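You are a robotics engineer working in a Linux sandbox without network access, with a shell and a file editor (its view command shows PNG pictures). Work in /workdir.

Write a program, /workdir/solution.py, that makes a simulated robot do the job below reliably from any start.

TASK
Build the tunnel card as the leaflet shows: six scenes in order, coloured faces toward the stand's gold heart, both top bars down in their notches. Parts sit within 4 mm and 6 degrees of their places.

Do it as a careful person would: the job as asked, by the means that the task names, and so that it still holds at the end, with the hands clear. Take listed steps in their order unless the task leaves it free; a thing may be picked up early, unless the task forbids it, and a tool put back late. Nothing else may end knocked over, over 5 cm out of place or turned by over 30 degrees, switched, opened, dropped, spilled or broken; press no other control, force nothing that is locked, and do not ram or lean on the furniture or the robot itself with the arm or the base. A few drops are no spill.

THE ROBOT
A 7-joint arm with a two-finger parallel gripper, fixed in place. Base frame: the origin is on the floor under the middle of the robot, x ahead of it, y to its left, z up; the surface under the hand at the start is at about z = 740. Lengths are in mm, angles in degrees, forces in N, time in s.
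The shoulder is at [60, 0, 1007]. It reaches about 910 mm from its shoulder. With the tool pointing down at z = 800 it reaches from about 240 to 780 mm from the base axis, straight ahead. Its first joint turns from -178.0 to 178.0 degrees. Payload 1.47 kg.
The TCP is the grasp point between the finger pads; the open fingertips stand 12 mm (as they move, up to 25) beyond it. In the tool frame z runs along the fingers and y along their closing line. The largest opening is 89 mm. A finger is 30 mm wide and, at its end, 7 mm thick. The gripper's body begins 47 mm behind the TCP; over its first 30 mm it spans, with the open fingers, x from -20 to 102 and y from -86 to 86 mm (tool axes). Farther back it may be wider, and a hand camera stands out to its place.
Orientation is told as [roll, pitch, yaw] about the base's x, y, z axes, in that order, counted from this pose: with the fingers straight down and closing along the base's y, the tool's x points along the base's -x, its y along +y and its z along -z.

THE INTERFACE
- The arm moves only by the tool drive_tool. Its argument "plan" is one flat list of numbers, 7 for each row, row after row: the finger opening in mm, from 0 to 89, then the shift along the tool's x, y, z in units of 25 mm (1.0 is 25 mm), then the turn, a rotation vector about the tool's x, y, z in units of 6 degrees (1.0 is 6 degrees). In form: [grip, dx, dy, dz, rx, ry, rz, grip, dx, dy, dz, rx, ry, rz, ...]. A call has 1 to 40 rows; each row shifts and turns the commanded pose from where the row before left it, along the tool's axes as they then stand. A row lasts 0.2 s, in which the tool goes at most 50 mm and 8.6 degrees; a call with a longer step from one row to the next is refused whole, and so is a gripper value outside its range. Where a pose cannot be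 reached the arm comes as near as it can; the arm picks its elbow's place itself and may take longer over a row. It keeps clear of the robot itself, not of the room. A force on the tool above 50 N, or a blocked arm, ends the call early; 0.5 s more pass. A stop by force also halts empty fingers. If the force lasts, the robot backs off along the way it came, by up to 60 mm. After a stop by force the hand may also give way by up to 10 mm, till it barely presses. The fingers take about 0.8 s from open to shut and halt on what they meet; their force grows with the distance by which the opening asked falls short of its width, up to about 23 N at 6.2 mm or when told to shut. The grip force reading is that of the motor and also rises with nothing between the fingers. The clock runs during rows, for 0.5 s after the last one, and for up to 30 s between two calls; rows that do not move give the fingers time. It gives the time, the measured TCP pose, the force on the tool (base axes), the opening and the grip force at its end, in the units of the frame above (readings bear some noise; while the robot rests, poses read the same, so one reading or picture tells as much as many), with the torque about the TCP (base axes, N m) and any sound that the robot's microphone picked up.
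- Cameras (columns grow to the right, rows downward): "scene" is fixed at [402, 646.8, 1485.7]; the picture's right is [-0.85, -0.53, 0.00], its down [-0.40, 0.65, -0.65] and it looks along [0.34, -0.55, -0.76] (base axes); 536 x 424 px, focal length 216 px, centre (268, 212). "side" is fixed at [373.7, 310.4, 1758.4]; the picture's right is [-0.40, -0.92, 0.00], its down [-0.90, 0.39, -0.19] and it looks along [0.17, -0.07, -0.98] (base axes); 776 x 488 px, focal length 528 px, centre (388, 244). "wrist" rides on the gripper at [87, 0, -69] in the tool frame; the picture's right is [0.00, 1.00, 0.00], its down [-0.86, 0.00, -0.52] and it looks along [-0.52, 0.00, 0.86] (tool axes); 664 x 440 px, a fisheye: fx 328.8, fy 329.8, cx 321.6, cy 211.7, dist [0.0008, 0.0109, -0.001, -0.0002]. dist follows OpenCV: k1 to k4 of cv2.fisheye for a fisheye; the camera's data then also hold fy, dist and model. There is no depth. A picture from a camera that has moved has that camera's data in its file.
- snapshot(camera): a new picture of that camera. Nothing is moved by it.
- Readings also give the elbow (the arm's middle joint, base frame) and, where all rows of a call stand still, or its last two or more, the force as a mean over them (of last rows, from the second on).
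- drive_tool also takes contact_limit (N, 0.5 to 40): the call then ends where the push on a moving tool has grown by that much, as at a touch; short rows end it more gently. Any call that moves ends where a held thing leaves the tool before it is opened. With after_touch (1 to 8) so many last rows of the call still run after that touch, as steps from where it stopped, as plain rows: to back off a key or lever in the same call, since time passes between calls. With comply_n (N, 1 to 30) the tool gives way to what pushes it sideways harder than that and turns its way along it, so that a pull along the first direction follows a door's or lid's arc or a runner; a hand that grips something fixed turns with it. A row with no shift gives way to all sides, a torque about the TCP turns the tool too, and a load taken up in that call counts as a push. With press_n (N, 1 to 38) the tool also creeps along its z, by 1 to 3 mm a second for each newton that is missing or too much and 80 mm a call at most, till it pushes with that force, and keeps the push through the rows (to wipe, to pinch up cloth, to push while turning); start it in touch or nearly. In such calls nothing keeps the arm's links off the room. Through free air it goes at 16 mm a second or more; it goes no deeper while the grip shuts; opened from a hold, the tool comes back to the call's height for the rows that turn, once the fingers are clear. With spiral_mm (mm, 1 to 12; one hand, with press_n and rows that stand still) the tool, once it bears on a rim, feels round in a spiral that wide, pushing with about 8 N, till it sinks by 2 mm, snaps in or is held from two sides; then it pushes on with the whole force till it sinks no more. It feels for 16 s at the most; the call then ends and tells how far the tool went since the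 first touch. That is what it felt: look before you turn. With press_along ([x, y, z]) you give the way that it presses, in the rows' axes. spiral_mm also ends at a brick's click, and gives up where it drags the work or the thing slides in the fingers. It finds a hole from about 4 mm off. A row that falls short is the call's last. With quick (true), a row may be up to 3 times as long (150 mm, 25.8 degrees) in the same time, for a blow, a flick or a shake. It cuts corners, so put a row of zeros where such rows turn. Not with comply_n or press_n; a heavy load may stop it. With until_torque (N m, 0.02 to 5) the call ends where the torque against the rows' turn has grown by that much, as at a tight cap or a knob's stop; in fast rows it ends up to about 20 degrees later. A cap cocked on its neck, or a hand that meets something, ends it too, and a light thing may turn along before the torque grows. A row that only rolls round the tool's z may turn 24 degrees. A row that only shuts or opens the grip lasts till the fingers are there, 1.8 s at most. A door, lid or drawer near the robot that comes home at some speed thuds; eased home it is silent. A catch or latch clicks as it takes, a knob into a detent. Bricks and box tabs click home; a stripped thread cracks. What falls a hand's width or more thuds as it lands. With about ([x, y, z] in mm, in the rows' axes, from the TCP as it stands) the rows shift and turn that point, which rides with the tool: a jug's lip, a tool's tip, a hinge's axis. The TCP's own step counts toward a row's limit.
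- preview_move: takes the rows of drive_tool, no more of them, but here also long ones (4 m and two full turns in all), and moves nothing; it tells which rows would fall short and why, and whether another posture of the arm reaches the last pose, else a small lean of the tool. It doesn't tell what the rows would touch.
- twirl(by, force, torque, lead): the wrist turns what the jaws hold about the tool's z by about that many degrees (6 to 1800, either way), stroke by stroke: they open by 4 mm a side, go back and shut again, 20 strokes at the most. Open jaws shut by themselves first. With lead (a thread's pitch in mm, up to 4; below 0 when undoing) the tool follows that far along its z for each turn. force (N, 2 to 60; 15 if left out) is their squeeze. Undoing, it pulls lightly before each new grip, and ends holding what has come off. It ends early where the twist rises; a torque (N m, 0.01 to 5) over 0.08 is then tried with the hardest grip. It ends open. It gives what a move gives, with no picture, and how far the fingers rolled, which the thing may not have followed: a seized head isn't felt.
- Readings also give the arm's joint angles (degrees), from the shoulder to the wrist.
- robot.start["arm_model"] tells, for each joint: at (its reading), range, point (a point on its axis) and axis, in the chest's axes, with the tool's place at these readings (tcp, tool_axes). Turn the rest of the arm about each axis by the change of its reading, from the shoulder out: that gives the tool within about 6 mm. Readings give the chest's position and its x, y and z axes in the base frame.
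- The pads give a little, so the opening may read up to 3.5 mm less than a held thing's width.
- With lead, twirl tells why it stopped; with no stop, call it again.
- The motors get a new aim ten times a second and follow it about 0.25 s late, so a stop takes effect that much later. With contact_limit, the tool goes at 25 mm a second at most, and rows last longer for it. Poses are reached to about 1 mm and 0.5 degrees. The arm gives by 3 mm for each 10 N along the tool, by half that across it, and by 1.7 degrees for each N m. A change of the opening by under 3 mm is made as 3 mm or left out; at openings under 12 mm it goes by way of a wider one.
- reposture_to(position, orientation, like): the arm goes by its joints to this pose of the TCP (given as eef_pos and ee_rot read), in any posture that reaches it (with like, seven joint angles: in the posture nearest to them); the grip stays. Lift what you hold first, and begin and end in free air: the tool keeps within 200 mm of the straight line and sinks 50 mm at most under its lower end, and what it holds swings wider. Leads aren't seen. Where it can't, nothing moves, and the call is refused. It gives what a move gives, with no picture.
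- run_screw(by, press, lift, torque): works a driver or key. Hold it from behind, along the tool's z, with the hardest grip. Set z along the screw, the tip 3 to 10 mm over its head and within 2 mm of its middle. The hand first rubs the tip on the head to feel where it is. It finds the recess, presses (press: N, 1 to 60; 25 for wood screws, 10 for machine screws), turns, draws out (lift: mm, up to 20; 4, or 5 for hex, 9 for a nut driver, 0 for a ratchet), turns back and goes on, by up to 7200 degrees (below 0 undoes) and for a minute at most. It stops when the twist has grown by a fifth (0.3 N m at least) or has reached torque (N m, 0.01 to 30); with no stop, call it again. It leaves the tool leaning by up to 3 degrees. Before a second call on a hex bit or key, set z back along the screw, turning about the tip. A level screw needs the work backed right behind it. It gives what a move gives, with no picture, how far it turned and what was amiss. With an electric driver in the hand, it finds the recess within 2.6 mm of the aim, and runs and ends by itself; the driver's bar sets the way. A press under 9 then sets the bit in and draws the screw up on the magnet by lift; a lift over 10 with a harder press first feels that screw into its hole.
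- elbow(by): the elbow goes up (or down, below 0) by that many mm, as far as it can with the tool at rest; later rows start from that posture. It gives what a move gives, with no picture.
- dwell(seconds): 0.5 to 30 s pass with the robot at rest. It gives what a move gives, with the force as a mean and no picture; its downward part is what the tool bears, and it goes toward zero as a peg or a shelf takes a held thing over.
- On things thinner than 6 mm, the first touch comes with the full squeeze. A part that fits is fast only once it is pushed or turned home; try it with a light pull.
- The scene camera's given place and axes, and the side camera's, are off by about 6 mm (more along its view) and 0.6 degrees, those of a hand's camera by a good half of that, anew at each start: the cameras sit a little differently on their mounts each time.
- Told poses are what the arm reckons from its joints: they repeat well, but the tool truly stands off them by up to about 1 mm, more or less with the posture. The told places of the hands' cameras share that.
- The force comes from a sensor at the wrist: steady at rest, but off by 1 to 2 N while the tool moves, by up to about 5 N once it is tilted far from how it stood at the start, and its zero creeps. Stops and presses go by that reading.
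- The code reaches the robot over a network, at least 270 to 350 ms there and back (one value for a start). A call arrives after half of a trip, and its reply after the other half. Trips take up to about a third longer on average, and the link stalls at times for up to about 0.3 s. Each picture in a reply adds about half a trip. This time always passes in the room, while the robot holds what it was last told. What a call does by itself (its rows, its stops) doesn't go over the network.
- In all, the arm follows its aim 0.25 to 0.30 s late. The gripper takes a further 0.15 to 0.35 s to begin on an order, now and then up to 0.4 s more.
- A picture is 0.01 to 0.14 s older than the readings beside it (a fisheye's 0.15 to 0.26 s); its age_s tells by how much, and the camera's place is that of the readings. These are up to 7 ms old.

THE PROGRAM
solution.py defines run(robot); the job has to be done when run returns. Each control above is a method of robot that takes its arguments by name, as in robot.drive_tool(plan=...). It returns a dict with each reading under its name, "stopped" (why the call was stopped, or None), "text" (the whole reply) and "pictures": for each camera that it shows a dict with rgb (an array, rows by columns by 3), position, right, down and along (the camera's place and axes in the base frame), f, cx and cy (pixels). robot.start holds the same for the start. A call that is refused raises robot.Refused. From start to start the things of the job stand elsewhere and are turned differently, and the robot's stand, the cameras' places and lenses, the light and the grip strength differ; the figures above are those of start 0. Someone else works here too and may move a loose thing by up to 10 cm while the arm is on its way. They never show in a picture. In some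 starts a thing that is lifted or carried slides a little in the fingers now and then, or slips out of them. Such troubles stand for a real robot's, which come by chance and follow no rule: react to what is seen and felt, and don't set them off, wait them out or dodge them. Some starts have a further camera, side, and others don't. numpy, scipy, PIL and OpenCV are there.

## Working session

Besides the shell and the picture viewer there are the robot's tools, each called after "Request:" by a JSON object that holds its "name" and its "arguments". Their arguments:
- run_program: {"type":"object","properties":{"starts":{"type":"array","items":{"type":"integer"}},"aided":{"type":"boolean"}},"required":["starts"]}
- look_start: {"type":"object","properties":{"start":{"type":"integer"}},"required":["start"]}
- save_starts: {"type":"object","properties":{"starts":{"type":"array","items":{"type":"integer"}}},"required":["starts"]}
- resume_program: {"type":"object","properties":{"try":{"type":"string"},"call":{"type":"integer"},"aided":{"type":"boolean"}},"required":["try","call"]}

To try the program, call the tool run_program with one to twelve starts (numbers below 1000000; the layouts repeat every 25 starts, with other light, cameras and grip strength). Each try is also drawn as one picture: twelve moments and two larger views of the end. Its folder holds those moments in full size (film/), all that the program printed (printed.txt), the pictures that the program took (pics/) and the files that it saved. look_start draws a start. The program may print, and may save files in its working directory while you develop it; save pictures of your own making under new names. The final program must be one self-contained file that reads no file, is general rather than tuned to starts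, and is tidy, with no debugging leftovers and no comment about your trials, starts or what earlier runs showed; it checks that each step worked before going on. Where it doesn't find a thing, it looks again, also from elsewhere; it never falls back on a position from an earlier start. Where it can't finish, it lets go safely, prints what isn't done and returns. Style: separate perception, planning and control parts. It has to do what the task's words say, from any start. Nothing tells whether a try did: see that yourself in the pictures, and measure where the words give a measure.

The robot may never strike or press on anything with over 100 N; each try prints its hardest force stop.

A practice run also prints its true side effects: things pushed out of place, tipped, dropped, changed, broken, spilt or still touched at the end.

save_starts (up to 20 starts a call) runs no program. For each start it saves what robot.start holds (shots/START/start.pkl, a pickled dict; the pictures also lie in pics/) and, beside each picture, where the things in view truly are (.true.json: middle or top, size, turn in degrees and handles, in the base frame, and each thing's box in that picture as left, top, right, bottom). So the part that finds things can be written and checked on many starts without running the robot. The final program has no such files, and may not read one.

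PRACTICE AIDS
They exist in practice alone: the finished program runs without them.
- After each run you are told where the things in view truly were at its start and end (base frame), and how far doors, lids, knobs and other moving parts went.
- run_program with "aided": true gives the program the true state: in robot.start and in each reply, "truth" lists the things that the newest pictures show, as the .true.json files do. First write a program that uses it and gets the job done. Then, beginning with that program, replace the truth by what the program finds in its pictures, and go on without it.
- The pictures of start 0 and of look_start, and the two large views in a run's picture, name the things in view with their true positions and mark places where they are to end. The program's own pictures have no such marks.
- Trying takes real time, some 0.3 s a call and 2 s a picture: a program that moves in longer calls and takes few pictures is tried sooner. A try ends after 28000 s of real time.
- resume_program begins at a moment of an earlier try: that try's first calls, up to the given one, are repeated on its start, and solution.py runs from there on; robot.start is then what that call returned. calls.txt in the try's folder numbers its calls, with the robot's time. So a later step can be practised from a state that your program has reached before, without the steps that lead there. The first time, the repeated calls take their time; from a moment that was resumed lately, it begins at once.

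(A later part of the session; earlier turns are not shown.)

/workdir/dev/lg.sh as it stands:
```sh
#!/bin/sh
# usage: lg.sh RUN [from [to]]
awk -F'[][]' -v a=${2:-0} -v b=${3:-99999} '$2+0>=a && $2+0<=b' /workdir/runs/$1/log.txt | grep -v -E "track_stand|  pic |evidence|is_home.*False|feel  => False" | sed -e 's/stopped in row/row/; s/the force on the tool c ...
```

Request:
{"name": "run_program", "arguments": {"starts": [148,149,150,151,152,153,154,155,156,157,158,159]}}

```text
start 148: the program ran to its end; ended at 1718 s after 901 calls; force stops 0; side effects: none; picture: runs/035_start148/film.png
truly, at the start (base frame, mm): sky scene card middle [559.0, -35.0, 801.0], turned -90.0 degrees; mountain scene card middle [514.0, 415.0, 801.0], turned -90.0 degrees; forest scene card middle [604.0, -35.0, 801.0], turned -90.0 degrees; cottage scene card middle [604.0, 415.0, 801.0], turned -90.0 degrees; garden scene card middle [514.0, -35.0, 801.0], turned -90.0 degrees; window scene card middle [555.0, 415.0, 802.0], turned -90.0 degrees; notched top bar middle [437.0, 278.0, 765.0], turned 0.0 degrees; notched top bar middle [437.0, 102.0, 765.0], turned 0.0 degrees; grooved card stand middle [582.0, 190.0, 775.0], turned -90.0 degrees; teal work board middle [522.0, 190.0, 752.0], turned -90.0 degrees
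truly, at the end (base frame, mm): sky scene card middle [638.0, 190.0, 823.0], turned -92.0 degrees; mountain scene card middle [616.0, 192.0, 823.0], turned -93.0 degrees; forest scene card middle [594.0, 193.0, 823.0], turned -93.0 degrees; cottage scene card middle [572.0, 194.0, 823.0], turned -93.0 degrees; garden scene card middle [550.0, 194.0, 823.0], turned -92.0 degrees; window scene card middle [528.0, 195.0, 823.0], turned -92.0 degrees; notched top bar middle [585.0, 238.0, 873.0], turned 88.0 degrees; notched top bar middle [581.0, 148.0, 873.0], turned -92.0 degrees; grooved card stand middle [583.0, 193.0, 775.0], turned -92.0 degrees; teal work board middle [520.0, 190.0, 752.0], turned -90.0 degrees; tunnel card leaflet middle [823.0, 104.0, 873.0], turned -89.0 degrees
mountain card: it slipped out of the fingers
right bar: it slipped out of the fingers
left bar: it slipped out of the fingers
The tunnel card is built.

start 149: the program ran to its end; ended at 911 s after 531 calls; force stops 0; side effects: none; picture: runs/035_start149/film.png
truly, at the start (base frame, mm): sky scene card middle [559.0, 65.0, 801.0], turned -90.0 degrees; mountain scene card middle [513.0, 515.0, 801.0], turned -90.0 degrees; forest scene card middle [604.0, 65.0, 801.0], turned -90.0 degrees; cottage scene card middle [604.0, 515.0, 801.0], turned -90.0 degrees; garden scene card middle [514.0, 65.0, 801.0], turned -90.0 degrees; window scene card middle [555.0, 515.0, 802.0], turned -90.0 degrees; notched top bar middle [437.0, 378.0, 765.0], turned 0.0 degrees; notched top bar middle [437.0, 202.0, 765.0], turned 0.0 degrees
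truly, at the end (base frame, mm): sky scene card middle [637.0, 290.0, 823.0], turned -90.0 degrees; mountain scene card middle [615.0, 291.0, 823.0], turned -90.0 degrees; forest scene card middle [593.0, 290.0, 823.0], turned -90.0 degrees; cottage scene card middle [571.0, 290.0, 823.0], turned -90.0 degrees; garden scene card middle [549.0, 290.0, 823.0], turned -90.0 degrees; window scene card middle [527.0, 290.0, 823.0], turned -90.0 degrees; notched top bar middle [582.0, 335.0, 873.0], turned -90.0 degrees; notched top bar middle [582.0, 245.0, 873.0], turned -90.0 degrees; grooved card stand middle [582.0, 290.0, 775.0], turned -90.0 degrees; teal work board middle [522.0, 290.0, 752.0], turned -90.0 degrees
cottage card: it slipped out of the fingers
garden card: it slipped out of the fingers
window card: it slipped out of the fingers
The tunnel card is built.

start 150: the program ran to its end; ended at 1989 s after 1057 calls; force stops 0; side effects: none; picture: runs/035_start150/film.png
truly, at the start (base frame, mm): sky scene card middle [609.0, 65.0, 801.0], turned -90.0 degrees; mountain scene card middle [563.0, 515.0, 801.0], turned -90.0 degrees; forest scene card middle [654.0, 65.0, 801.0], turned -90.0 degrees; cottage scene card middle [654.0, 515.0, 801.0], turned -90.0 degrees; garden scene card middle [564.0, 65.0, 801.0], turned -90.0 degrees; window scene card middle [605.0, 515.0, 802.0], turned -90.0 degrees; notched top bar middle [487.0, 378.0, 765.0], turned 0.0 degrees; notched top bar middle [487.0, 202.0, 765.0], turned 0.0 degrees; teal work board middle [572.0, 290.0, 752.0], turned -90.0 degrees; grooved card stand middle [632.0, 290.0, 775.0], turned -90.0 degrees
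truly, at the end (base frame, mm): sky scene card middle [687.0, 291.0, 823.0], turned -90.0 degrees; mountain scene card middle [665.0, 291.0, 823.0], turned -90.0 degrees; forest scene card middle [643.0, 290.0, 823.0], turned -90.0 degrees; cottage scene card middle [621.0, 291.0, 823.0], turned -90.0 degrees; garden scene card middle [599.0, 290.0, 823.0], turned -90.0 degrees; window scene card middle [577.0, 290.0, 823.0], turned -90.0 degrees; notched top bar middle [632.0, 336.0, 873.0], turned -90.0 degrees; notched top bar middle [632.0, 246.0, 873.0], turned -90.0 degrees; grooved card stand middle [632.0, 290.0, 775.0], turned -90.0 degrees; teal work board middle [572.0, 290.0, 752.0], turned -90.0 degrees
mountain card: it slipped out of the fingers
mountain card: it slipped out of the fingers
window card: it slipped out of the fingers
window card: it slipped out of the fingers
window card: it slipped out of the fingers
right bar: it slipped out of the fingers
The tunnel card is built.

start 151: the program ran to its end; ended at 1117 s after 651 calls; force stops 0; side effects: none; picture: runs/035_start151/film.png
truly, at the start (base frame, mm): sky scene card middle [609.0, 65.0, 801.0], turned -90.0 degrees; mountain scene card middle [563.0, 515.0, 801.0], turned -90.0 degrees; forest scene card middle [654.0, 65.0, 801.0], turned -90.0 degrees; cottage scene card middle [654.0, 515.0, 801.0], turned -90.0 degrees; garden scene card middle [564.0, 65.0, 801.0], turned -90.0 degrees; window scene card middle [605.0, 515.0, 802.0], turned -90.0 degrees; notched top bar middle [487.0, 378.0, 765.0], turned 0.0 degrees; notched top bar middle [487.0, 202.0, 765.0], turned 0.0 degrees
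truly, at the end (base frame, mm): sky scene card middle [687.0, 290.0, 823.0], turned -90.0 degrees; mountain scene card middle [665.0, 291.0, 823.0], turned -90.0 degrees; forest scene card middle [643.0, 290.0, 823.0], turned -90.0 degrees; cottage scene card middle [621.0, 290.0, 823.0], turned -90.0 degrees; garden scene card middle [599.0, 290.0, 823.0], turned -90.0 degrees; window scene card middle [577.0, 290.0, 823.0], turned -90.0 degrees; notched top bar middle [632.0, 335.0, 873.0], turned -90.0 degrees; notched top bar middle [632.0, 245.0, 873.0], turned -90.0 degrees; grooved card stand middle [632.0, 290.0, 775.0], turned -90.0 degrees; teal work board middle [572.0, 290.0, 752.0], turned -90.0 degrees
sky card: it slipped out of the fingers
mountain card: it slipped out of the fingers
garden card: it slipped out of the fingers
The tunnel card is built.

start 152: the program ran to its end; ended at 916 s after 522 calls; force stops 0; side effects: none; picture: runs/035_start152/film.png
truly, at the start (base frame, mm): sky scene card middle [609.0, 65.0, 801.0], turned -90.0 degrees; mountain scene card middle [563.0, 515.0, 801.0], turned -90.0 degrees; forest scene card middle [654.0, 65.0, 801.0], turned -90.0 degrees; cottage scene card middle [654.0, 515.0, 801.0], turned -90.0 degrees; garden scene card middle [564.0, 65.0, 801.0], turned -90.0 degrees; window scene card middle [605.0, 515.0, 802.0], turned -90.0 degrees; notched top bar middle [487.0, 378.0, 765.0], turned 0.0 degrees; notched top bar middle [487.0, 202.0, 765.0], turned 0.0 degrees; teal work board middle [572.0, 290.0, 752.0], turned -90.0 degrees; grooved card stand middle [632.0, 290.0, 775.0], turned -90.0 degrees
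truly, at the end (base frame, mm): sky scene card middle [687.0, 291.0, 823.0], turned -90.0 degrees; mountain scene card middle [665.0, 290.0, 823.0], turned -90.0 degrees; forest scene card middle [643.0, 291.0, 823.0], turned -90.0 degrees; cottage scene card middle [621.0, 290.0, 823.0], turned -90.0 degrees; garden scene card middle [599.0, 291.0, 823.0], turned -90.0 degrees; window scene card middle [577.0, 291.0, 823.0], turned -90.0 degrees; notched top bar middle [632.0, 335.0, 873.0], turned -90.0 degrees; notched top bar middle [631.0, 245.0, 873.0], turned -90.0 degrees; grooved card stand middle [632.0, 290.0, 775.0], turned -90.0 degrees; teal work board middle [572.0, 290.0, 752.0], turned -90.0 degrees; tunnel card leaflet middle [884.0, 324.0, 873.0], turned -88.0 degrees
mountain card: it slipped out of the fingers
garden card: it slipped out of the fingers
window card: it slipped out of the fingers
The tunnel card is built.

start 153: the program ran to its end; ended at 1538 s after 807 calls; force stops 0; side effects: none; picture: runs/035_start153/film.png
truly, at the start (base frame, mm): sky scene card middle [609.0, 65.0, 801.0], turned -90.0 degrees; mountain scene card middle [564.0, 515.0, 801.0], turned -90.0 degrees; forest scene card middle [654.0, 65.0, 801.0], turned -90.0 degrees; cottage scene card middle [654.0, 515.0, 801.0], turned -90.0 degrees; garden scene card middle [564.0, 65.0, 801.0], turned -90.0 degrees; window scene card middle [605.0, 515.0, 802.0], turned -90.0 degrees; notched top bar middle [487.0, 378.0, 765.0], turned 0.0 degrees; notched top bar middle [487.0, 202.0, 765.0], turned 0.0 degrees
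truly, at the end (base frame, mm): sky scene card middle [686.0, 290.0, 823.0], turned -90.0 degrees; mountain scene card middle [664.0, 290.0, 823.0], turned -90.0 degrees; forest scene card middle [642.0, 290.0, 823.0], turned -90.0 degrees; cottage scene card middle [620.0, 290.0, 823.0], turned -90.0 degrees; garden scene card middle [598.0, 290.0, 823.0], turned -90.0 degrees; window scene card middle [576.0, 291.0, 823.0], turned -91.0 degrees; notched top bar middle [631.0, 335.0, 873.0], turned -91.0 degrees; notched top bar middle [630.0, 245.0, 873.0], turned -91.0 degrees; grooved card stand middle [631.0, 290.0, 775.0], turned -90.0 degrees; teal work board middle [572.0, 290.0, 752.0], turned -90.0 degrees
sky card: it slipped out of the fingers
sky card: no way to take it is found
garden card: it slipped out of the fingers
window card: it slipped out of the fingers
The tunnel card is built.

start 154: the program ran to its end; ended at 1439 s after 765 calls; force stops 0; side effects: none; picture: runs/035_start154/film.png
truly, at the start (base frame, mm): sky scene card middle [609.0, -35.0, 801.0], turned -90.0 degrees; mountain scene card middle [564.0, 415.0, 801.0], turned -90.0 degrees; forest scene card middle [654.0, -35.0, 801.0], turned -90.0 degrees; cottage scene card middle [654.0, 415.0, 801.0], turned -90.0 degrees; garden scene card middle [564.0, -35.0, 801.0], turned -90.0 degrees; window scene card middle [605.0, 415.0, 802.0], turned -90.0 degrees; notched top bar middle [487.0, 278.0, 765.0], turned 0.0 degrees; notched top bar middle [487.0, 102.0, 765.0], turned 0.0 degrees; teal work board middle [572.0, 190.0, 752.0], turned -90.0 degrees; grooved card stand middle [632.0, 190.0, 775.0], turned -90.0 degrees
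truly, at the end (base frame, mm): sky scene card middle [687.0, 190.0, 823.0], turned -90.0 degrees; mountain scene card middle [665.0, 191.0, 823.0], turned -90.0 degrees; forest scene card middle [643.0, 191.0, 823.0], turned -90.0 degrees; cottage scene card middle [621.0, 191.0, 823.0], turned -90.0 degrees; garden scene card middle [599.0, 190.0, 823.0], turned -90.0 degrees; window scene card middle [577.0, 191.0, 823.0], turned -90.0 degrees; notched top bar middle [632.0, 235.0, 873.0], turned -90.0 degrees; notched top bar middle [632.0, 145.0, 873.0], turned -90.0 degrees; grooved card stand middle [632.0, 190.0, 775.0], turned -90.0 degrees; teal work board middle [572.0, 190.0, 752.0], turned -90.0 degrees; tunnel card leaflet middle [860.0, 230.0, 873.0], turned -91.0 degrees
sky card: it slipped out of the fingers
sky card: it does not go into its place
cottage card: it slipped out of the fingers
cottage card: it slipped out of the fingers
cottage card: it slipped out of the fingers
left bar: it slipped out of the fingers
The tunnel card is built.

start 155: the program ran to its end; ended at 1391 s after 749 calls; force stops 0; side effects: none; picture: runs/035_start155/film.png
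truly, at the start (base frame, mm): sky scene card middle [559.0, -35.0, 801.0], turned -90.0 degrees; mountain scene card middle [514.0, 415.0, 801.0], turned -90.0 degrees; forest scene card middle [604.0, -35.0, 801.0], turned -90.0 degrees; cottage scene card middle [604.0, 415.0, 801.0], turned -90.0 degrees; garden scene card middle [514.0, -35.0, 801.0], turned -90.0 degrees; window scene card middle [555.0, 415.0, 802.0], turned -90.0 degrees; notched top bar middle [437.0, 278.0, 765.0], turned 0.0 degrees; notched top bar middle [437.0, 102.0, 765.0], turned 0.0 degrees; teal work board middle [522.0, 190.0, 752.0], turned -90.0 degrees; grooved card stand middle [582.0, 190.0, 775.0], turned -90.0 degrees
truly, at the end (base frame, mm): sky scene card middle [637.0, 189.0, 823.0], turned -90.0 degrees; mountain scene card middle [615.0, 189.0, 823.0], turned -90.0 degrees; forest scene card middle [593.0, 190.0, 823.0], turned -90.0 degrees; cottage scene card middle [571.0, 190.0, 823.0], turned -90.0 degrees; garden scene card middle [549.0, 190.0, 823.0], turned -90.0 degrees; window scene card middle [527.0, 190.0, 823.0], turned -90.0 degrees; notched top bar middle [582.0, 235.0, 873.0], turned 89.0 degrees; notched top bar middle [582.0, 145.0, 873.0], turned -91.0 degrees; grooved card stand middle [582.0, 190.0, 775.0], turned -90.0 degrees; teal work board middle [522.0, 190.0, 752.0], turned -90.0 degrees; tunnel card leaflet middle [832.0, 219.0, 873.0], turned -92.0 degrees
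mountain card: it slipped out of the fingers
forest card: it slipped out of the fingers
left bar: it slipped out of the fingers
The tunnel card is built.

start 156: the program ran to its end; ended at 1008 s after 594 calls; force stops 0; side effects: none; picture: runs/035_start156/film.png
truly, at the start (base frame, mm): sky scene card middle [609.0, -35.0, 801.0], turned -90.0 degrees; mountain scene card middle [564.0, 415.0, 801.0], turned -90.0 degrees; forest scene card middle [654.0, -35.0, 801.0], turned -90.0 degrees; cottage scene card middle [654.0, 415.0, 801.0], turned -90.0 degrees; garden scene card middle [564.0, -35.0, 801.0], turned -90.0 degrees; window scene card middle [605.0, 415.0, 802.0], turned -90.0 degrees; notched top bar middle [487.0, 278.0, 765.0], turned 0.0 degrees; notched top bar middle [487.0, 102.0, 765.0], turned 0.0 degrees
truly, at the end (base frame, mm): sky scene card middle [687.0, 190.0, 823.0], turned -90.0 degrees; mountain scene card middle [665.0, 191.0, 823.0], turned -90.0 degrees; forest scene card middle [643.0, 190.0, 823.0], turned -90.0 degrees; cottage scene card middle [621.0, 190.0, 823.0], turned -90.0 degrees; garden scene card middle [599.0, 189.0, 823.0], turned -90.0 degrees; window scene card middle [577.0, 190.0, 823.0], turned -90.0 degrees; notched top bar middle [632.0, 235.0, 873.0], turned -90.0 degrees; notched top bar middle [632.0, 145.0, 873.0], turned -90.0 degrees; grooved card stand middle [632.0, 190.0, 775.0], turned -90.0 degrees; teal work board middle [572.0, 190.0, 752.0], turned -90.0 degrees
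mountain card: it slipped out of the fingers
forest card: it slipped out of the fingers
window card: it slipped out of the fingers
window card: it slipped out of the fingers
The tunnel card is built.

start 157: the program ran to its end; ended at 4804 s after 2396 calls; force stops 0; side effects: none; picture: runs/035_start157/film.png
truly, at the start (base frame, mm): sky scene card middle [609.0, -35.0, 801.0], turned -90.0 degrees; mountain scene card middle [564.0, 415.0, 801.0], turned -90.0 degrees; forest scene card middle [654.0, -35.0, 801.0], turned -90.0 degrees; cottage scene card middle [654.0, 415.0, 801.0], turned -90.0 degrees; garden scene card middle [564.0, -35.0, 801.0], turned -90.0 degrees; window scene card middle [605.0, 415.0, 802.0], turned -90.0 degrees; notched top bar middle [487.0, 278.0, 765.0], turned 0.0 degrees; notched top bar middle [487.0, 102.0, 765.0], turned 0.0 degrees
truly, at the end (base frame, mm): sky scene card middle [598.0, 198.0, 823.0], turned -84.0 degrees; mountain scene card middle [576.0, 195.0, 823.0], turned -84.0 degrees; forest scene card middle [555.0, 192.0, 823.0], turned -84.0 degrees; cottage scene card middle [533.0, 190.0, 823.0], turned -84.0 degrees; garden scene card middle [511.0, 187.0, 823.0], turned -84.0 degrees; window scene card middle [489.0, 185.0, 823.0], turned -84.0 degrees; notched top bar middle [425.0, 262.0, 752.0], turned -174.0 degrees; notched top bar middle [549.0, 147.0, 873.0], turned -83.0 degrees; grooved card stand middle [543.0, 191.0, 775.0], turned -84.0 degrees; teal work board middle [491.0, 189.0, 752.0], turned -85.0 degrees
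mountain card: it slipped out of the fingers
forest card: it slipped out of the fingers
cottage card: it slipped out of the fingers
window card: it does not go into its place
left bar: it slipped out of the fingers
left bar: the hand was held up on its way
Not in its seat: left bar

start 158: the program ran to its end; ended at 942 s after 541 calls; force stops 0; side effects: none; picture: runs/035_start158/film.png
truly, at the start (base frame, mm): sky scene card middle [609.0, 15.0, 801.0], turned -90.0 degrees; mountain scene card middle [564.0, 465.0, 801.0], turned -90.0 degrees; forest scene card middle [654.0, 15.0, 801.0], turned -90.0 degrees; cottage scene card middle [654.0, 465.0, 801.0], turned -90.0 degrees; garden scene card middle [564.0, 15.0, 801.0], turned -90.0 degrees; window scene card middle [605.0, 465.0, 802.0], turned -90.0 degrees; notched top bar middle [487.0, 328.0, 765.0], turned 0.0 degrees; notched top bar middle [487.0, 152.0, 765.0], turned 0.0 degrees; teal work board middle [572.0, 240.0, 752.0], turned -90.0 degrees; grooved card stand middle [632.0, 240.0, 775.0], turned -90.0 degrees
truly, at the end (base frame, mm): sky scene card middle [687.0, 240.0, 823.0], turned -90.0 degrees; mountain scene card middle [665.0, 241.0, 823.0], turned -90.0 degrees; forest scene card middle [643.0, 240.0, 823.0], turned -90.0 degrees; cottage scene card middle [621.0, 240.0, 823.0], turned -90.0 degrees; garden scene card middle [599.0, 240.0, 823.0], turned -90.0 degrees; window scene card middle [577.0, 241.0, 823.0], turned -90.0 degrees; notched top bar middle [632.0, 285.0, 873.0], turned -90.0 degrees; notched top bar middle [632.0, 195.0, 873.0], turned -90.0 degrees; grooved card stand middle [632.0, 240.0, 775.0], turned -90.0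 degrees; teal work board middle [572.0, 240.0, 752.0], turned -90.0 degrees; tunnel card leaflet middle [878.0, 312.0, 873.0], turned -88.0 degrees
forest card: it slipped out of the fingers
cottage card: it slipped out of the fingers
garden card: it slipped out of the fingers
The tunnel card is built.

start 159: the program ran to its end; ended at 934 s after 559 calls; force stops 0; side effects: none; picture: runs/035_start159/film.png
truly, at the start (base frame, mm): sky scene card middle [509.0, 115.0, 801.0], turned -90.0 degrees; mountain scene card middle [464.0, 565.0, 801.0], turned -90.0 degrees; forest scene card middle [554.0, 115.0, 801.0], turned -90.0 degrees; cottage scene card middle [554.0, 565.0, 801.0], turned -90.0 degrees; garden scene card middle [464.0, 115.0, 801.0], turned -90.0 degrees; window scene card middle [505.0, 565.0, 802.0], turned -90.0 degrees; notched top bar middle [387.0, 428.0, 765.0], turned 0.0 degrees; notched top bar middle [387.0, 252.0, 765.0], turned 0.0 degrees; teal work board middle [472.0, 340.0, 752.0], turned -90.0 degrees; grooved card stand middle [532.0, 340.0, 775.0], turned -90.0 degrees; tunnel card leaflet middle [764.0, 405.0, 873.0], turned -90.0 degrees
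truly, at the end (base frame, mm): sky scene card middle [587.0, 340.0, 823.0], turned -90.0 degrees; mountain scene card middle [565.0, 340.0, 823.0], turned -90.0 degrees; forest scene card middle [543.0, 340.0, 823.0], turned -90.0 degrees; cottage scene card middle [521.0, 340.0, 823.0], turned -90.0 degrees; garden scene card middle [499.0, 340.0, 823.0], turned -90.0 degrees; window scene card middle [477.0, 340.0, 824.0], turned -90.0 degrees; notched top bar middle [532.0, 385.0, 873.0], turned -90.0 degrees; notched top bar middle [532.0, 294.0, 873.0], turned -90.0 degrees; grooved card stand middle [532.0, 340.0, 775.0], turned -90.0 degrees; teal work board middle [472.0, 340.0, 752.0], turned -90.0 degrees; tunnel card leaflet middle [764.0, 405.0, 873.0], turned -90.0 degrees
sky card: it slid in the fingers and was put back
forest card: it slipped out of the fingers
window card: it slipped out of the fingers
left bar: it slipped out of the fingers
The tunnel card is built.
```

```bash
cd /workdir && ls && ls dev && wc -l src/* && ls -d */ | head -50
```

```text
dev
mk.sh
pics
runs
shots
solution.py
src
start0
summ.py
base.py
col.py
drop.py
ed.py
exp1.py
fit0.py
he14.npy
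he19.npy
hooks.py
lf.sh
lg.sh
load.py
m19.npy
mkresume.py
mont.py
probe_elbow.py
res.py
resume.py
rim.py
scoops.py
slips.py
t1.py
t10.py
t11.py
t12.py
t13.py
t14.py
t15.py
t16.py
t17.py
t18.py
t19.py
t2.py
t20.py
t21.py
t22.py
t23.py
t24.py
t25.py
t26.py
t27.py
t28.py
t29.py
t3.py
t4.py
t5.py
t6.py
t7.py
t8.py
t9.py
vis.py
  153 src/1_geometry.py
  179 src/2_kit.py
  525 src/3_perception.py
  389 src/4_planning.py
  581 src/5_control.py
 1827 total
dev/
pics/
runs/
shots/
src/
start0/
```

```bash
cd /workdir && cat dev/lf.sh && dev/lf.sh 035_start157 | head -200
```

```text
#!/bin/sh
/workdir/dev/lg.sh $1 $2 $3 | grep -v -E "misplaced.*=> \[\]|pic-less|find_rough|feel => True|find_blocker|=> None|(unhooking|tipping).*=> \[\]" | cut -c1-165
[ 0.0] PRINT plan ['forest card', 'left bar', 'cottage card'] ('side',)
[ 24.6] search_stand [p1,p2,p3] => Fit([628.6 196.5 749. -0. -0. -0.1] hits 305 miss 2 doubt 0.24) (2.4s)
[ 58.8] calibrate [p1,p2,p3,p4,p5,p6] => [-1.6 0. 5.4 -0.6 -0.2 -0.3] 
[ 65.9] fit_standing sky card [p9] => Fit([609.3 -35.3 801.4 67.6 -67.9 -70.1] hits 118 miss 2 doubt 0.46) 
[ 69.5] choose_transfer sky card => T(depth 34 open 20 scoop 0 at [ 0. 43.3] pick [607.4 -35.2 844.8 89.9 0. 0.2] -> hover 44 [687.7 190. 823.3 69.3 -69.3 -69.3]) 
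[ 89.7] grasp width 2.0
[ 96.8] held_pose p11 => [[608.1 -35. 922.8 69. -69.6 -69.2],0.2] 
[ 103.2] held_pose p12 => [[688.1 189.7 936.2 69.6 -69.3 -69. ],0.2] 
[ 109.0] held_pose p13 => [[687.9 190.6 868.3 69.5 -68.9 -69.3],0.4] 
[ 120.7] stop [687.3 190.6 867.2 90.1 -0.1 0.3] row 26: touch [-0.4, 0.1, 0.5] w 2.0
[ 134.9] fit_standing sky card [p14,p15] => Fit([686.5 190.9 823.7 70.5 -70. -68.7] hits 135 miss 6 doubt 0.90) 
[ 134.9] is_home sky card => True 
[ 140.3] fit_standing mountain card [p16] => Fit([564.3 415. 801.9 67.8 -67.9 -70.2] hits 124 miss 2 doubt 0.45) 
[ 140.3] choose_transfer mountain card => T(depth 34 open 20 scoop 0 at [ 0. 43.3] pick [562.5 415.1 845.2 90. 0. 0.1] -> hover 44 [665.9 190.1 823.3 69.3 -69.2 -69.
[ 159.2] grasp width 1.6
[ 164.3] stop [562.9 415.3 935.7 90.2 -0.3 0.1] row 4: the held thing left the tool[0.1, -0.2, -0.4] w 0.0
[ 166.6] PRINT mountain card: it slipped out of the fingers
[ 170.4] fit_standing mountain card [p18] => Fit([562.5 413.4 802. 69.2 -69.3 -69.3] hits 86 miss 1 doubt 0.47) 
[ 170.4] choose_transfer mountain card => T(depth 34 open 20 scoop 0 at [ 0. 43.3] pick [562.5 413.5 845.3 90. 0. 0.1] -> hover 44 [665.9 190.1 823.3 69.3 -69.2 -69.
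[ 186.0] grasp width 1.6
[ 193.2] held_pose p20 => [[563.2 414.3 948.3 69.4 -69.2 -69.4],0.8] 
[ 199.6] held_pose p21 => [[666.6 189.8 958.5 69.2 -69.6 -69. ],0.2] 
[ 206.3] held_pose p22 => [[666.9 189.8 867.5 69.2 -69.6 -69. ],0.1] 
[ 213.9] stop [666.1 190.4 870.1 90. 0.3 -0.4] row 24: touch [-0.5, -0.7, 0.9] w 1.6
[ 228.2] fit_standing mountain card [p23,p24] => Fit([665.5 190.5 823.7 69.2 -68.4 -69.8] hits 134 miss 4 doubt 1.00) 
[ 228.2] is_home mountain card => True 
[ 237.5] fit_standing forest card [p25] => Fit([654.4 -35.5 801.7 67.5 -68.1 -70.5] hits 118 miss 3 doubt 0.46) 
[ 237.5] choose_transfer forest card => T(depth 34 open 20 scoop 0 at [ 0. 43.3] pick [652.4 -35.4 845. 89.6 0. 0.1] -> hover 44 [645.1 190.4 823.3 69.3 -69.3 -69.3]
[ 261.7] grasp width 1.6
[ 269.0] PRINT forced drop forest card [653. -35.4 987.5 89.6 0.2 0.2]
[ 276.1] PRINT forest card: it slipped out of the fingers
[ 284.8] fit_standing forest card [p27] => Fit([654.4 -35.5 801.7 67.5 -68.1 -70.5] hits 0 miss 120 doubt 6.00) 
[ 289.0] fit_standing forest card [p27,p28] => Fit([654.4 -35.5 801.7 67.5 -68.1 -70.5] hits 0 miss 246 doubt 6.00) 
[ 341.7] fit_anyhow forest card [p32,p33,p34,p35] => Fit([ 608.1 -35.8 788.1 112. -112.1 -27.9] hits 286 miss 0 doubt 0.16) (2.4s)
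[ 357.5] fit_standing garden card [p36] => Fit([560.4 -35.2 801.3 71.7 -71.6 -67.8] hits 85 miss 2 doubt 0.48) 
[ 361.0] choose_transfer garden card => T(depth 34 open 20 scoop 0 at [ 0. 43.3] pick [563.3 -35.2 844.7 90. -0. -0.1] -> hover 40 [562.9 414.9 801.3 69.3 -69.3 -69.
[ 396.5] grasp width 1.6
[ 403.7] held_pose p38 => [[563.8 -35.2 941. 69.1 -69.5 -69.4],0.3] 
[ 429.7] stop [563.3 415.2 844.8 90. 0.3 0.1] row 26: touch [-0.1, 0.1, 1.1] w 1.6
[ 440.0] fit_standing garden card [p40] => Fit([562.9 415.4 801.6 69.2 -69.3 -69.4] hits 122 miss 3 doubt 0.45) 
[ 485.8] fit_anyhow forest card [p44,p45,p46,p47] => Fit([ 602.1 -35.5 765.8 -127.3 -127.3 -0. ] hits 426 miss 0 doubt 0.09) (3.1s)
[ 485.8] choose_transfer forest card => T(depth 9 open 19 scoop 45 at [-83.2 -55.8] pick [ 550.5 -114.5 780.2 -45. -31.8 -31.8] -> hover 40 [ 562.6 -35.1 820.8 -127.
[ 485.8] tipping forest card => [[ 2.2 2.2 31.5],[ 8.7 8.7 61.8],[19.2 19.2 89.7],[ 33.4 33.4 114.2]] 
[ 525.1] grasp width 13.2
[ 560.5] stop [563.1 20.7 906.2 -90.1 -0.2 45.2] row 23: touch [-0.3, 1.3, 2.3] w 2.0
[ 623.5] fit_anyhow forest card [p52,p53,p54,p55] => Fit([563. -36.2 820.1 -0.3 -90. -0.1] hits 359 miss 9 doubt 0.19) (3.4s)
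[ 623.5] choose_transfer forest card => T(depth 26 open 20 scoop 0 at [13.8 51.5] pick [563.3 15.3 833.8 -90.2 0.3 60.1] -> hover 44 [644.5 189.8 823.3 69.3 -69.3 -6
[ 660.0] grasp width 2.0
[ 686.2] stop [644.3 176.5 874.8 -89.9 -0.1 -29.8] row 26: touch [-0.1, 0.3, 1.0] w 2.0
[ 705.2] fit_standing forest card [p59,p60] => Fit([643.3 190.2 823.4 69. -68.1 -69.9] hits 135 miss 4 doubt 1.07) 
[ 705.2] is_home forest card => True 
[ 710.5] fit_standing cottage card [p61] => Fit([654.5 415.2 801.6 67.6 -67.7 -70.4] hits 121 miss 6 doubt 0.44) 
[ 714.2] choose_transfer cottage card => T(depth 30 open 20 scoop 0 at [13.1 47.5] pick [652.4 402.1 849.2 89.9 -0. -15. ] -> hover 44 [622.4 190.4 823.3 69.3 -69.2 
[ 728.4] grasp width 2.0
[ 735.5] held_pose p63 => [[652.6 414.7 943.2 69.2 -69.3 -69.3],0.0] 
[ 740.8] PRINT forced drop cottage card [622.1 177.2 990.8 89.9 -0. -15.1]
[ 747.6] PRINT cottage card: it slipped out of the fingers
[ 796.6] fit_anyhow cottage card [p67,p68,p69,p70] => Fit([625.8 190.7 838.2 58.7 -75.8 -59.7] hits 237 miss 46 doubt 0.19) (7.4s)
[ 832.4] fit_anyhow cottage card [p71,p72,p73,p74] => Fit([626.5 190.9 837.2 58.3 -75.5 -59.7] hits 263 miss 13 doubt 0.17) (2.8s)
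[ 832.4] choose_transfer cottage card => T(depth 22 open 13 scoop 0 at [15.1 55.2] pick [626.1 189.4 894.5 89.3 -0. -1.1] -> hover 44 [622.4 190. 823.3 69.3 -69.3 -6
[ 853.1] grasp width 2.0
[ 873.6] stop [622.4 174.7 909.4 89.8 -0.1 -15.3] row 11: touch [0.5, -1.0, 0.9] w 2.0
[ 886.2] stop [622.1 174.1 884.5 89.9 0.2 -14.8] row 24: touch [0.3, -0.1, 1.4] w 2.0
[ 900.4] fit_standing cottage card [p78,p79] => Fit([621.9 191. 823.8 69. -69.6 -69.4] hits 149 miss 6 doubt 0.93) 
[ 900.4] is_home cottage card => True 
[ 905.7] fit_standing garden card [p80] => Fit([562.9 415.5 801.8 69.2 -69.3 -69.4] hits 124 miss 3 doubt 0.45) 
[ 905.7] choose_transfer garden card => T(depth 34 open 20 scoop 0 at [ 0. 43.3] pick [562.8 415.5 845.1 89.9 -0. -0. ] -> hover 44 [600.5 190.7 823.3 69.2 -69.3 -69
[ 919.7] grasp width 1.6
[ 926.9] held_pose p82 => [[563.7 415.9 941.6 69.3 -69.5 -69.3],0.3] 
[ 933.3] held_pose p83 => [[601.1 190.9 958.9 69.3 -69.5 -69.3],0.1] 
[ 940.1] held_pose p84 => [[601.3 191.4 867.5 69.4 -69.4 -69.4],1.0] 
[ 949.2] stop [600.1 190.4 868.4 89.8 0. 0.1] row 26: touch [-0.3, 0.1, 1.3] w 1.6
[ 963.7] fit_standing garden card [p85,p86] => Fit([599.7 190.8 823.2 68.8 -68.7 -70. ] hits 153 miss 4 doubt 1.05) 
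[ 963.7] is_home garden card => True 
[ 971.9] fit_standing window card [p87] => Fit([606. 415.1 801.8 70.8 -71. -68.3] hits 126 miss 1 doubt 0.46) 
[ 971.9] choose_transfer window card => T(depth 30 open 20 scoop 0 at [-1.3 47.5] pick [608. 416.5 849.4 89.8 -0. -15. ] -> hover 44 [578.3 190.8 823.3 69.2 -69.3 -6
[ 990.9] grasp width 2.0
[ 998.2] held_pose p89 => [[608.2 415.5 943. 69. -69.3 -69.3],0.1] 
[1004.6] held_pose p90 => [[578.7 191.5 958.1 69.1 -69.5 -69.3],0.1] 
[1011.4] held_pose p91 => [[579. 190.3 867.4 69.4 -69.6 -69.3],0.3] 
[1016.6] stop [579.1 190.7 898.2 89.7 -0.5 -15.3] row 13: touch [0.7, -1.3, 1.4] w 2.0
[1020.8] held_pose p92 => [[578.9 190.7 867.7 69.4 -69.3 -69. ],0.1] 
[1028.5] stop [579.2 189.3 897.6 89.8 -0.2 -14.5] row 13: touch [0.1, 0.8, 1.3] w 2.0
[1032.8] held_pose p93 => [[578.4 189.1 868.4 69.1 -69.5 -69.2],0.5] 
[1040.2] stop [578.1 194.8 901.7 89.8 -0.4 -15.2] row 11: touch [0.3, -1.7, 1.5] w 2.0
[1044.2] held_pose p94 => [[578.2 192.7 867.7 69.8 -68.9 -69.5],1.2] 
[1050.7] stop [576.7 191. 898.2 89.6 -0.2 -14.7] row 13: touch [0.9, -0.5, 0.0] w 2.0
[1054.9] held_pose p95 => [[577.6 191.4 867.8 68.7 -69.6 -69.4],0.6] 
[1060.0] stop [579.1 192.2 898.7 89.4 -0.1 -15.1] row 12: touch [1.0, -1.5, 1.3] w 2.0
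[1064.2] held_pose p96 => [[578. 192.3 867. 69.2 -69.6 -69.8],0.7] 
[1071.8] stop [578.2 187. 899.3 89.6 -0.3 -14.9] row 12: touch [0.2, 1.8, 1.7] w 2.0
[1076.2] held_pose p97 => [[578.1 188.7 868.5 68.5 -69.9 -69.3],1.2] 
[1084.5] stop [577.7 198.3 905.8 89.7 0.2 -15.1] row 8: touch [0.8, -2.2, 0.9] w 2.0
[1088.7] held_pose p98 => [[577.2 192. 867.6 69.5 -69.1 -69.6],2.2] 
[1094.9] held_pose p99 => [[570.7 187.4 958.4 70.3 -68.2 -68.3],0.2] 
[1101.6] held_pose p100 => [[571.5 189.4 871.4 70.4 -68.7 -67.5],0.3] 
[1109.4] stop [570.9 193.5 912.3 91.9 0.5 -15.1] row 6: touch [0.5, 0.1, 1.0] w 2.0
[1110.9] PRINT window card: it does not go into its place
[1129.5] stop [563. 416.5 899.8 90. -0.1 -14.6] row 1: the held thing left the tool[0.6, 0.1, 0.5] w 0.0
[1182.9] fit_anyhow window card [p105,p106,p107,p108] => Fit([562. 395.4 802.2 69.2 -69.3 -69.3] hits 401 miss 12 doubt 0.12) (3.0s)
[1182.9] choose_transfer window card => T(depth 34 open 20 scoop 0 at [ 0. 43.3] pick [562. 395.4 845.5 89.9 0. 0. ] -> hover 44 [570.3 186.4 823.3 70.1 -67.9 -67.9]
[1205.9] grasp width 1.6
[1213.1] held_pose p110 => [[562.5 395.9 943.3 68.9 -69.6 -69.4],0.1] 
[1219.6] held_pose p111 => [[571.7 186.8 958.6 70.7 -67.9 -67.6],0.3] 
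[1226.3] held_pose p112 => [[571.7 186.1 867.6 70.1 -67.8 -67.5],0.2] 
[1234.0] stop [570.6 186. 867.9 92. -0. -0. ] row 25: touch [-0.6, -0.3, 1.3] w 2.0
[1248.6] fit_standing window card [p113,p114] => Fit([569.4 186.8 823.7 69.8 -67.8 -68.1] hits 153 miss 6 doubt 0.94) 
[1248.6] is_home window card => True 
[1256.5] fit_standing right bar [p115] => Fit([487.9 101.5 764.8 68.9 -69. -69.5] hits 55 miss 0 doubt 0.43) 
[1256.5] choose_transfer right bar => T(depth 22 open 24 scoop 0 at [ 0. 19.1] pick [487.8 101.5 783.8 90. 0. 0. ] -> hover 42 [ 628. 142.8 872.8 2.1 -126.3 -126.3])
[1274.8] grasp width 6.0
[1285.8] fit_held_bar p116 right bar => [ 628.9 142.7 921.8 1.7 -126.4 -126.1] 
[1289.2] fit_held_bar p117 right bar => [ 627. 142.4 914.8 2.9 -126.4 -126.2] 
[1316.2] fit_standing right bar [p118,p119] => Fit([ 626.4 143.2 873. 2.5 -126.7 -126.1] hits 92 miss 12 doubt 0.31) 
[1316.2] is_home right bar => True 
[1326.5] fit_standing left bar [p120] => Fit([487.9 277.4 764.9 68.9 -68.9 -69.5] hits 57 miss 0 doubt 0.43) 
[1326.5] choose_transfer left bar => T(depth 22 open 24 scoop 0 at [ 0. 19.1] pick [487.8 277.4 783.9 90. -0. 0. ] -> hover 42 [ 624.9 232. 872.8 2.2 -126.3 -126.3])
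[1345.1] grasp width 6.0
[1354.7] PRINT forced drop left bar [551.7 256.8 955.1 48.8 -0. -0. ]
[1361.5] PRINT left bar: it slipped out of the fingers
[1422.9] fit_anyhow left bar [p124,p125,p126,p127] => Fit([ 517. 263.9 751.8 129.2 -125.3 0. ] hits 167 miss 0 doubt 0.17) (3.4s)
[1422.9] slide [522.2 291.3 779.5 45. -0. -0. ] -> [432.2 291.3 779.5]
[1449.7] stop [522.4 290.8 779.2 45. 0.3 -0. ] row 12: touch [-0.3, -0.3, 0.8] w 0.0
[1519.8] fit_anyhow left bar [p131,p132,p133,p134] => Fit([513.3 263.9 751.8 -0. 0. 90. ] hits 145 miss 1 doubt 0.17) (2.3s)
[1519.8] slide [507.3 263.9 779.5 90. -0. -0. ] -> [432.3 263.9 779.5]
[1543.4] stop [507. 264.4 779.5 90.2 -0.1 -0. ] row 12: touch [-0.3, -0.4, 0.2] w 0.0
[1613.5] fit_anyhow left bar [p138,p139,p140,p141] => Fit([513.4 263.8 751.8 -0. 0. 90. ] hits 152 miss 1 doubt 0.16) (3.0s)
[1613.5] slide [507.4 291. 779.5 45. -0. -0. ] -> [432.4 291. 779.5]
[1640.1] stop [508.1 291.7 779.5 45.1 0.1 -0.2] row 12: touch [-0.3, -0.3, 0.9] w 0.0
[1712.1] fit_anyhow left bar [p145,p146,p147,p148] => Fit([513.3 263.9 751.8 -0. 0. 90. ] hits 152 miss 0 doubt 0.17) (2.4s)
[1712.1] slide [519.3 291.1 779.5 -0. -0. -0. ] -> [444.3 291.2 779.5]
[1737.7] stop [519.9 291.2 779.3 0. 0. -0.2] row 12: touch [-0.2, -0.5, 0.6] w 0.0
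[1808.5] fit_anyhow left bar [p152,p153,p154,p155] => Fit([513.3 264.5 751.8 -0. 0. 90. ] hits 153 miss 1 doubt 0.16) (2.8s)
[1808.5] slide [507.3 291.7 779.5 0. -0. -0. ] -> [432.3 291.8 779.5]
[1834.1] stop [507.4 292.3 779.6 -0.2 -0. -0.2] row 13: touch [-0.6, -0.2, 1.2] w 0.0
[1905.3] fit_anyhow left bar [p159,p160,p161,p162] => Fit([513.4 264.7 751.8 -0. 0. 90. ] hits 156 miss 1 doubt 0.16) (3.7s)
[1905.3] slide [507.4 264.7 779.5 135. -0. -0. ] -> [432.4 264.7 779.5]
[1933.9] stop [508.4 265. 779.3 135.1 -0.2 0.1] row 12: touch [-0.4, -0.6, 0.9] w 0.0
[2003.0] fit_anyhow left bar [p166,p167,p168,p169] => Fit([513.3 264.8 751.8 -0. 0. 89.9] hits 151 miss 1 doubt 0.16) 
[2003.0] slide [507.3 264.8 779.5 -90. -0. -0. ] -> [432.3 264.9 779.5]
[2033.5] stop [508. 264.7 779.4 -90.1 -0. -0.3] row 11: touch [-0.9, -0.5, 0.9] w 0.0
[2108.3] fit_anyhow left bar [p173,p174,p175,p176] => Fit([513.2 265.2 751.8 -0. 0. 90. ] hits 145 miss 1 doubt 0.16) (2.7s)
[2108.3] slide [507.2 292.4 779.5 90. -0. -0. ] -> [432.2 292.4 779.5]
[2131.0] stop [507.3 293.3 779.5 90.2 0.1 0. ] row 12: touch [-0.5, -0.2, 1.0] w 0.0
[2198.9] fit_anyhow left bar [p180,p181,p182,p183] => Fit([ 513.2 265.2 751.8 127.3 -127.3 0. ] hits 150 miss 0 doubt 0.16) (2.0s)
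[2198.9] slide [507.2 292.4 779.5 135. -0. -0. ] -> [432.2 292.5 779.5]
[2221.3] stop [508. 291.9 779.5 135.2 -0. 0.3] row 12: touch [-0.3, 0.0, 0.6] w 0.0
[2290.2] fit_anyhow left bar [p187,p188,p189,p190] => Fit([513.1 265.9 751.8 -0. 0. 89.9] hits 152 miss 1 doubt 0.16) (3.0s)
[2290.2] slide [507.1 293.1 779.5 -90. -0. -0. ] -> [432.1 293.2 779.5]
[2323.4] stop [508. 293.4 779.5 -90.1 0.1 -0. ] row 12: touch [-0.4, -0.3, 0.9] w 0.0
[2397.7] fit_anyhow left bar [p194,p195,p196,p197] => Fit([513.2 266.1 751.8 -0. 0. 89.9] hits 150 miss 0 doubt 0.15) (2.4s)
[2397.7] slide [519.2 293.3 779.5 135. -0. -0. ] -> [444.2 293.3 779.5]
[2421.0] stop [519.6 293. 779.5 135.1 -0.1 0.1] row 12: touch [-0.1, -0.6, 1.1] w 0.0
[2489.9] fit_anyhow left bar [p201,p202,p203,p204] => Fit([513.2 266.6 751.8 -0. 0. 90. ] hits 151 miss 0 doubt 0.16) (2.6s)
[2489.9] slide [513.7 273.3 783.5 45. -20. 0. ] -> [438.7 273.4 783.5]
[2519.5] stop [514. 273.1 782.5 44.9 -19.8 -0.2] row 13: touch [-0.2, 0.0, 0.9] w 0.0
[2591.7] fit_anyhow left bar [p208,p209,p210,p211] => Fit([513.2 267.1 751.8 -0. 0. 90. ] hits 149 miss 0 doubt 0.15) (2.4s)
[2591.7] slide [519.2 267.1 779.5 135. -0. -0. ] -> [444.2 267.2 779.5]
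[2613.2] stop [519.6 267.9 794.1 135. -0.5 -0.1] row 5: touch [-0.3, 0.2, 1.5] w 0.0
[2682.8] fit_anyhow left bar [p215,p216,p217,p218] => Fit([513.1 267.1 751.8 -0. 0. 90. ] hits 145 miss 0 doubt 0.15) (2.2s)
[2682.8] slide [505.5 268.8 780.3 45. -14.1 14.1] -> [430.5 268.8 780.3]
[2713.6] stop [506.2 268.5 779.3 45.3 -14.2 14.2] row 13: touch [-0.5, 0.4, 1.4] w 0.0
[2782.9] fit_anyhow left bar [p222,p223,p224,p225] => Fit([513.1 267.3 751.8 -0. 0. 90. ] hits 150 miss 0 doubt 0.16) (2.9s)
[2782.9] slide [511.7 272. 783.5 45. -14.1 -14.1] -> [436.7 272. 783.5]
[2808.9] stop [512.4 272. 782.9 45. -13.7 -14.1] row 12: touch [-0.3, -0.2, 0.3] w 0.0
[2878.6] fit_anyhow left bar [p229,p230,p231,p232] => Fit([ 513.1 267.4 751.8 127.3 -127.3 0. ] hits 152 miss 0 doubt 0.14) (2.3s)
[2878.6] slide [500.4 260.9 783.5 45. 0. 20. ] -> [425.4 260.9 783.5]
[2903.1] stop [500.8 260.6 782.4 45.3 -0.1 20.1] row 12: touch [-0.9, 0.3, 1.4] w 0.0
[2972.6] fit_anyhow left bar [p236,p237,p238,p239] => Fit([513.1 268. 751.8 -0. 0. 90. ] hits 154 miss 0 doubt 0.16) (2.9s)
[2972.6] slide [517.5 269.6 780.3 45. -14.1 14.1] -> [442.5 269.7 780.3]
[2998.3] stop [517.9 270. 779.3 44.8 -14.2 14.2] row 13: touch [-0.4, 0.1, 0.8] w 0.0
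[3070.5] fit_anyhow left bar [p243,p244,p245,p246] => Fit([513.1 267.7 751.8 -0. 0. 90. ] hits 155 miss 1 doubt 0.15) (3.1s)
[3070.5] slide [519.1 270.1 780.3 0. 0. 20. ] -> [444.1 270.1 780.3]
[3098.7] stop [519.8 269.4 779.4 0. -0.3 20. ] row 13: touch [-1.1, -0.4, 2.2] w 0.0
[3171.6] fit_anyhow left bar [p250,p251,p252,p253] => Fit([ 513.2 268.1 751.8 127.2 -127.4 0. ] hits 156 miss 0 doubt 0.16) (2.4s)
[3171.6] slide [507. 277.4 783.5 90. -14.1 -14.1] -> [432. 277.5 783.5]
[3195.4] stop [507. 278.3 782.6 90.1 -14. -14.3] row 13: touch [-0.2, -0.7, 0.9] w 0.0
[3265.9] fit_anyhow left bar [p257,p258,p259,p260] => Fit([513.1 267.4 751.8 -0. 0. 90. ] hits 151 miss 0 doubt 0.15) (3.1s)
[3265.9] slide [507.1 269.8 780.3 0. 0. 20. ] -> [432.1 269.8 780.3]
[3297.3] stop [507.8 269.3 779.5 0. -0.3 20.3] row 13: touch [-0.5, -0.1, 1.7] w 0.0
[3368.7] fit_anyhow left bar [p264,p265,p266,p267] => Fit([513. 267.7 751.8 -0. 0. 90. ] hits 150 miss 0 doubt 0.15) (3.5s)
[3368.7] slide [507. 274.3 783.5 90. -0. -20. ] -> [432. 274.4 783.5]
[3398.8] stop [506.7 274.5 782.9 90. 0.1 -19.9] row 12: touch [0.3, -0.4, 1.4] w 0.0
[3467.3] fit_anyhow left bar [p271,p272,p273,p274] => Fit([512.9 267.7 751.8 -0. 0. 90. ] hits 147 miss 0 doubt 0.15) (2.6s)
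[3467.3] slide [504.6 267.7 780.3 90. -20. 0. ] -> [429.6 267.7 780.3]
[3489.7] stop [505.4 268. 779.4 89.8 -20. -0. ] row 13: touch [-0.1, -0.3, 0.8] w 0.0
[3557.2] fit_anyhow left bar [p278,p279,p280,p281] => Fit([513. 267.5 751.8 -0. 0. 90. ] hits 152 miss 0 doubt 0.15) (2.4s)
[3557.2] slide [516.7 267.5 780.3 90. -20. 0. ] -> [441.7 267.6 780.3]
[3580.5] stop [517.5 267.8 779.4 90. -20. -0.2] row 13: touch [-0.2, -0.1, 0.6] w 0.0
[3648.1] fit_anyhow left bar [p285,p286,p287,p288] => Fit([513.1 267.4 751.8 -0. 0. 90. ] hits 155 miss 0 doubt 0.15) (2.9s)
[3648.1] slide [507.1 260.8 783.5 90. 0. 20. ] -> [432.1 260.9 783.5]
[3672.3] stop [506.8 261.6 783.1 90.1 -0. 19.9] row 12: touch [0.1, 0.3, 1.9] w 0.0
[3741.0] fit_anyhow left bar [p292,p293,p294,p295] => Fit([513. 267.5 751.8 -0. 0. 90. ] hits 149 miss 1 doubt 0.15) (2.4s)
[3741.0] slide [506.9 258.2 783.5 90. -14.1 14.1] -> [431.9 258.2 783.5]
[3765.6] stop [507.4 258.4 782.4 89.9 -14.3 14.3] row 13: touch [-0.2, -0.1, 1.5] w 0.0
[3789.3] board moved [-44.9 1.6 0. 0. -0. 2.2]
[3831.6] fit_anyhow left bar [p299,p300,p301,p302] => Fit([466.3 267.3 751.8 -0. 0. 92.1] hits 157 miss 1 doubt 0.14) (3.1s)
[3831.6] slide [460.3 267.1 779.5 90. -0. -0. ] -> [385.3 264.2 779.5]
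[3856.2] stop [460.5 267. 779.4 90.1 0.1 0.1] row 12: touch [0.3, -0.3, 2.1] w 0.0
[3923.3] fit_anyhow left bar [p306,p307,p308,p309] => Fit([465.3 267.4 751.8 -0. 0. 92.2] hits 153 miss 1 doubt 0.15) (2.3s)
```

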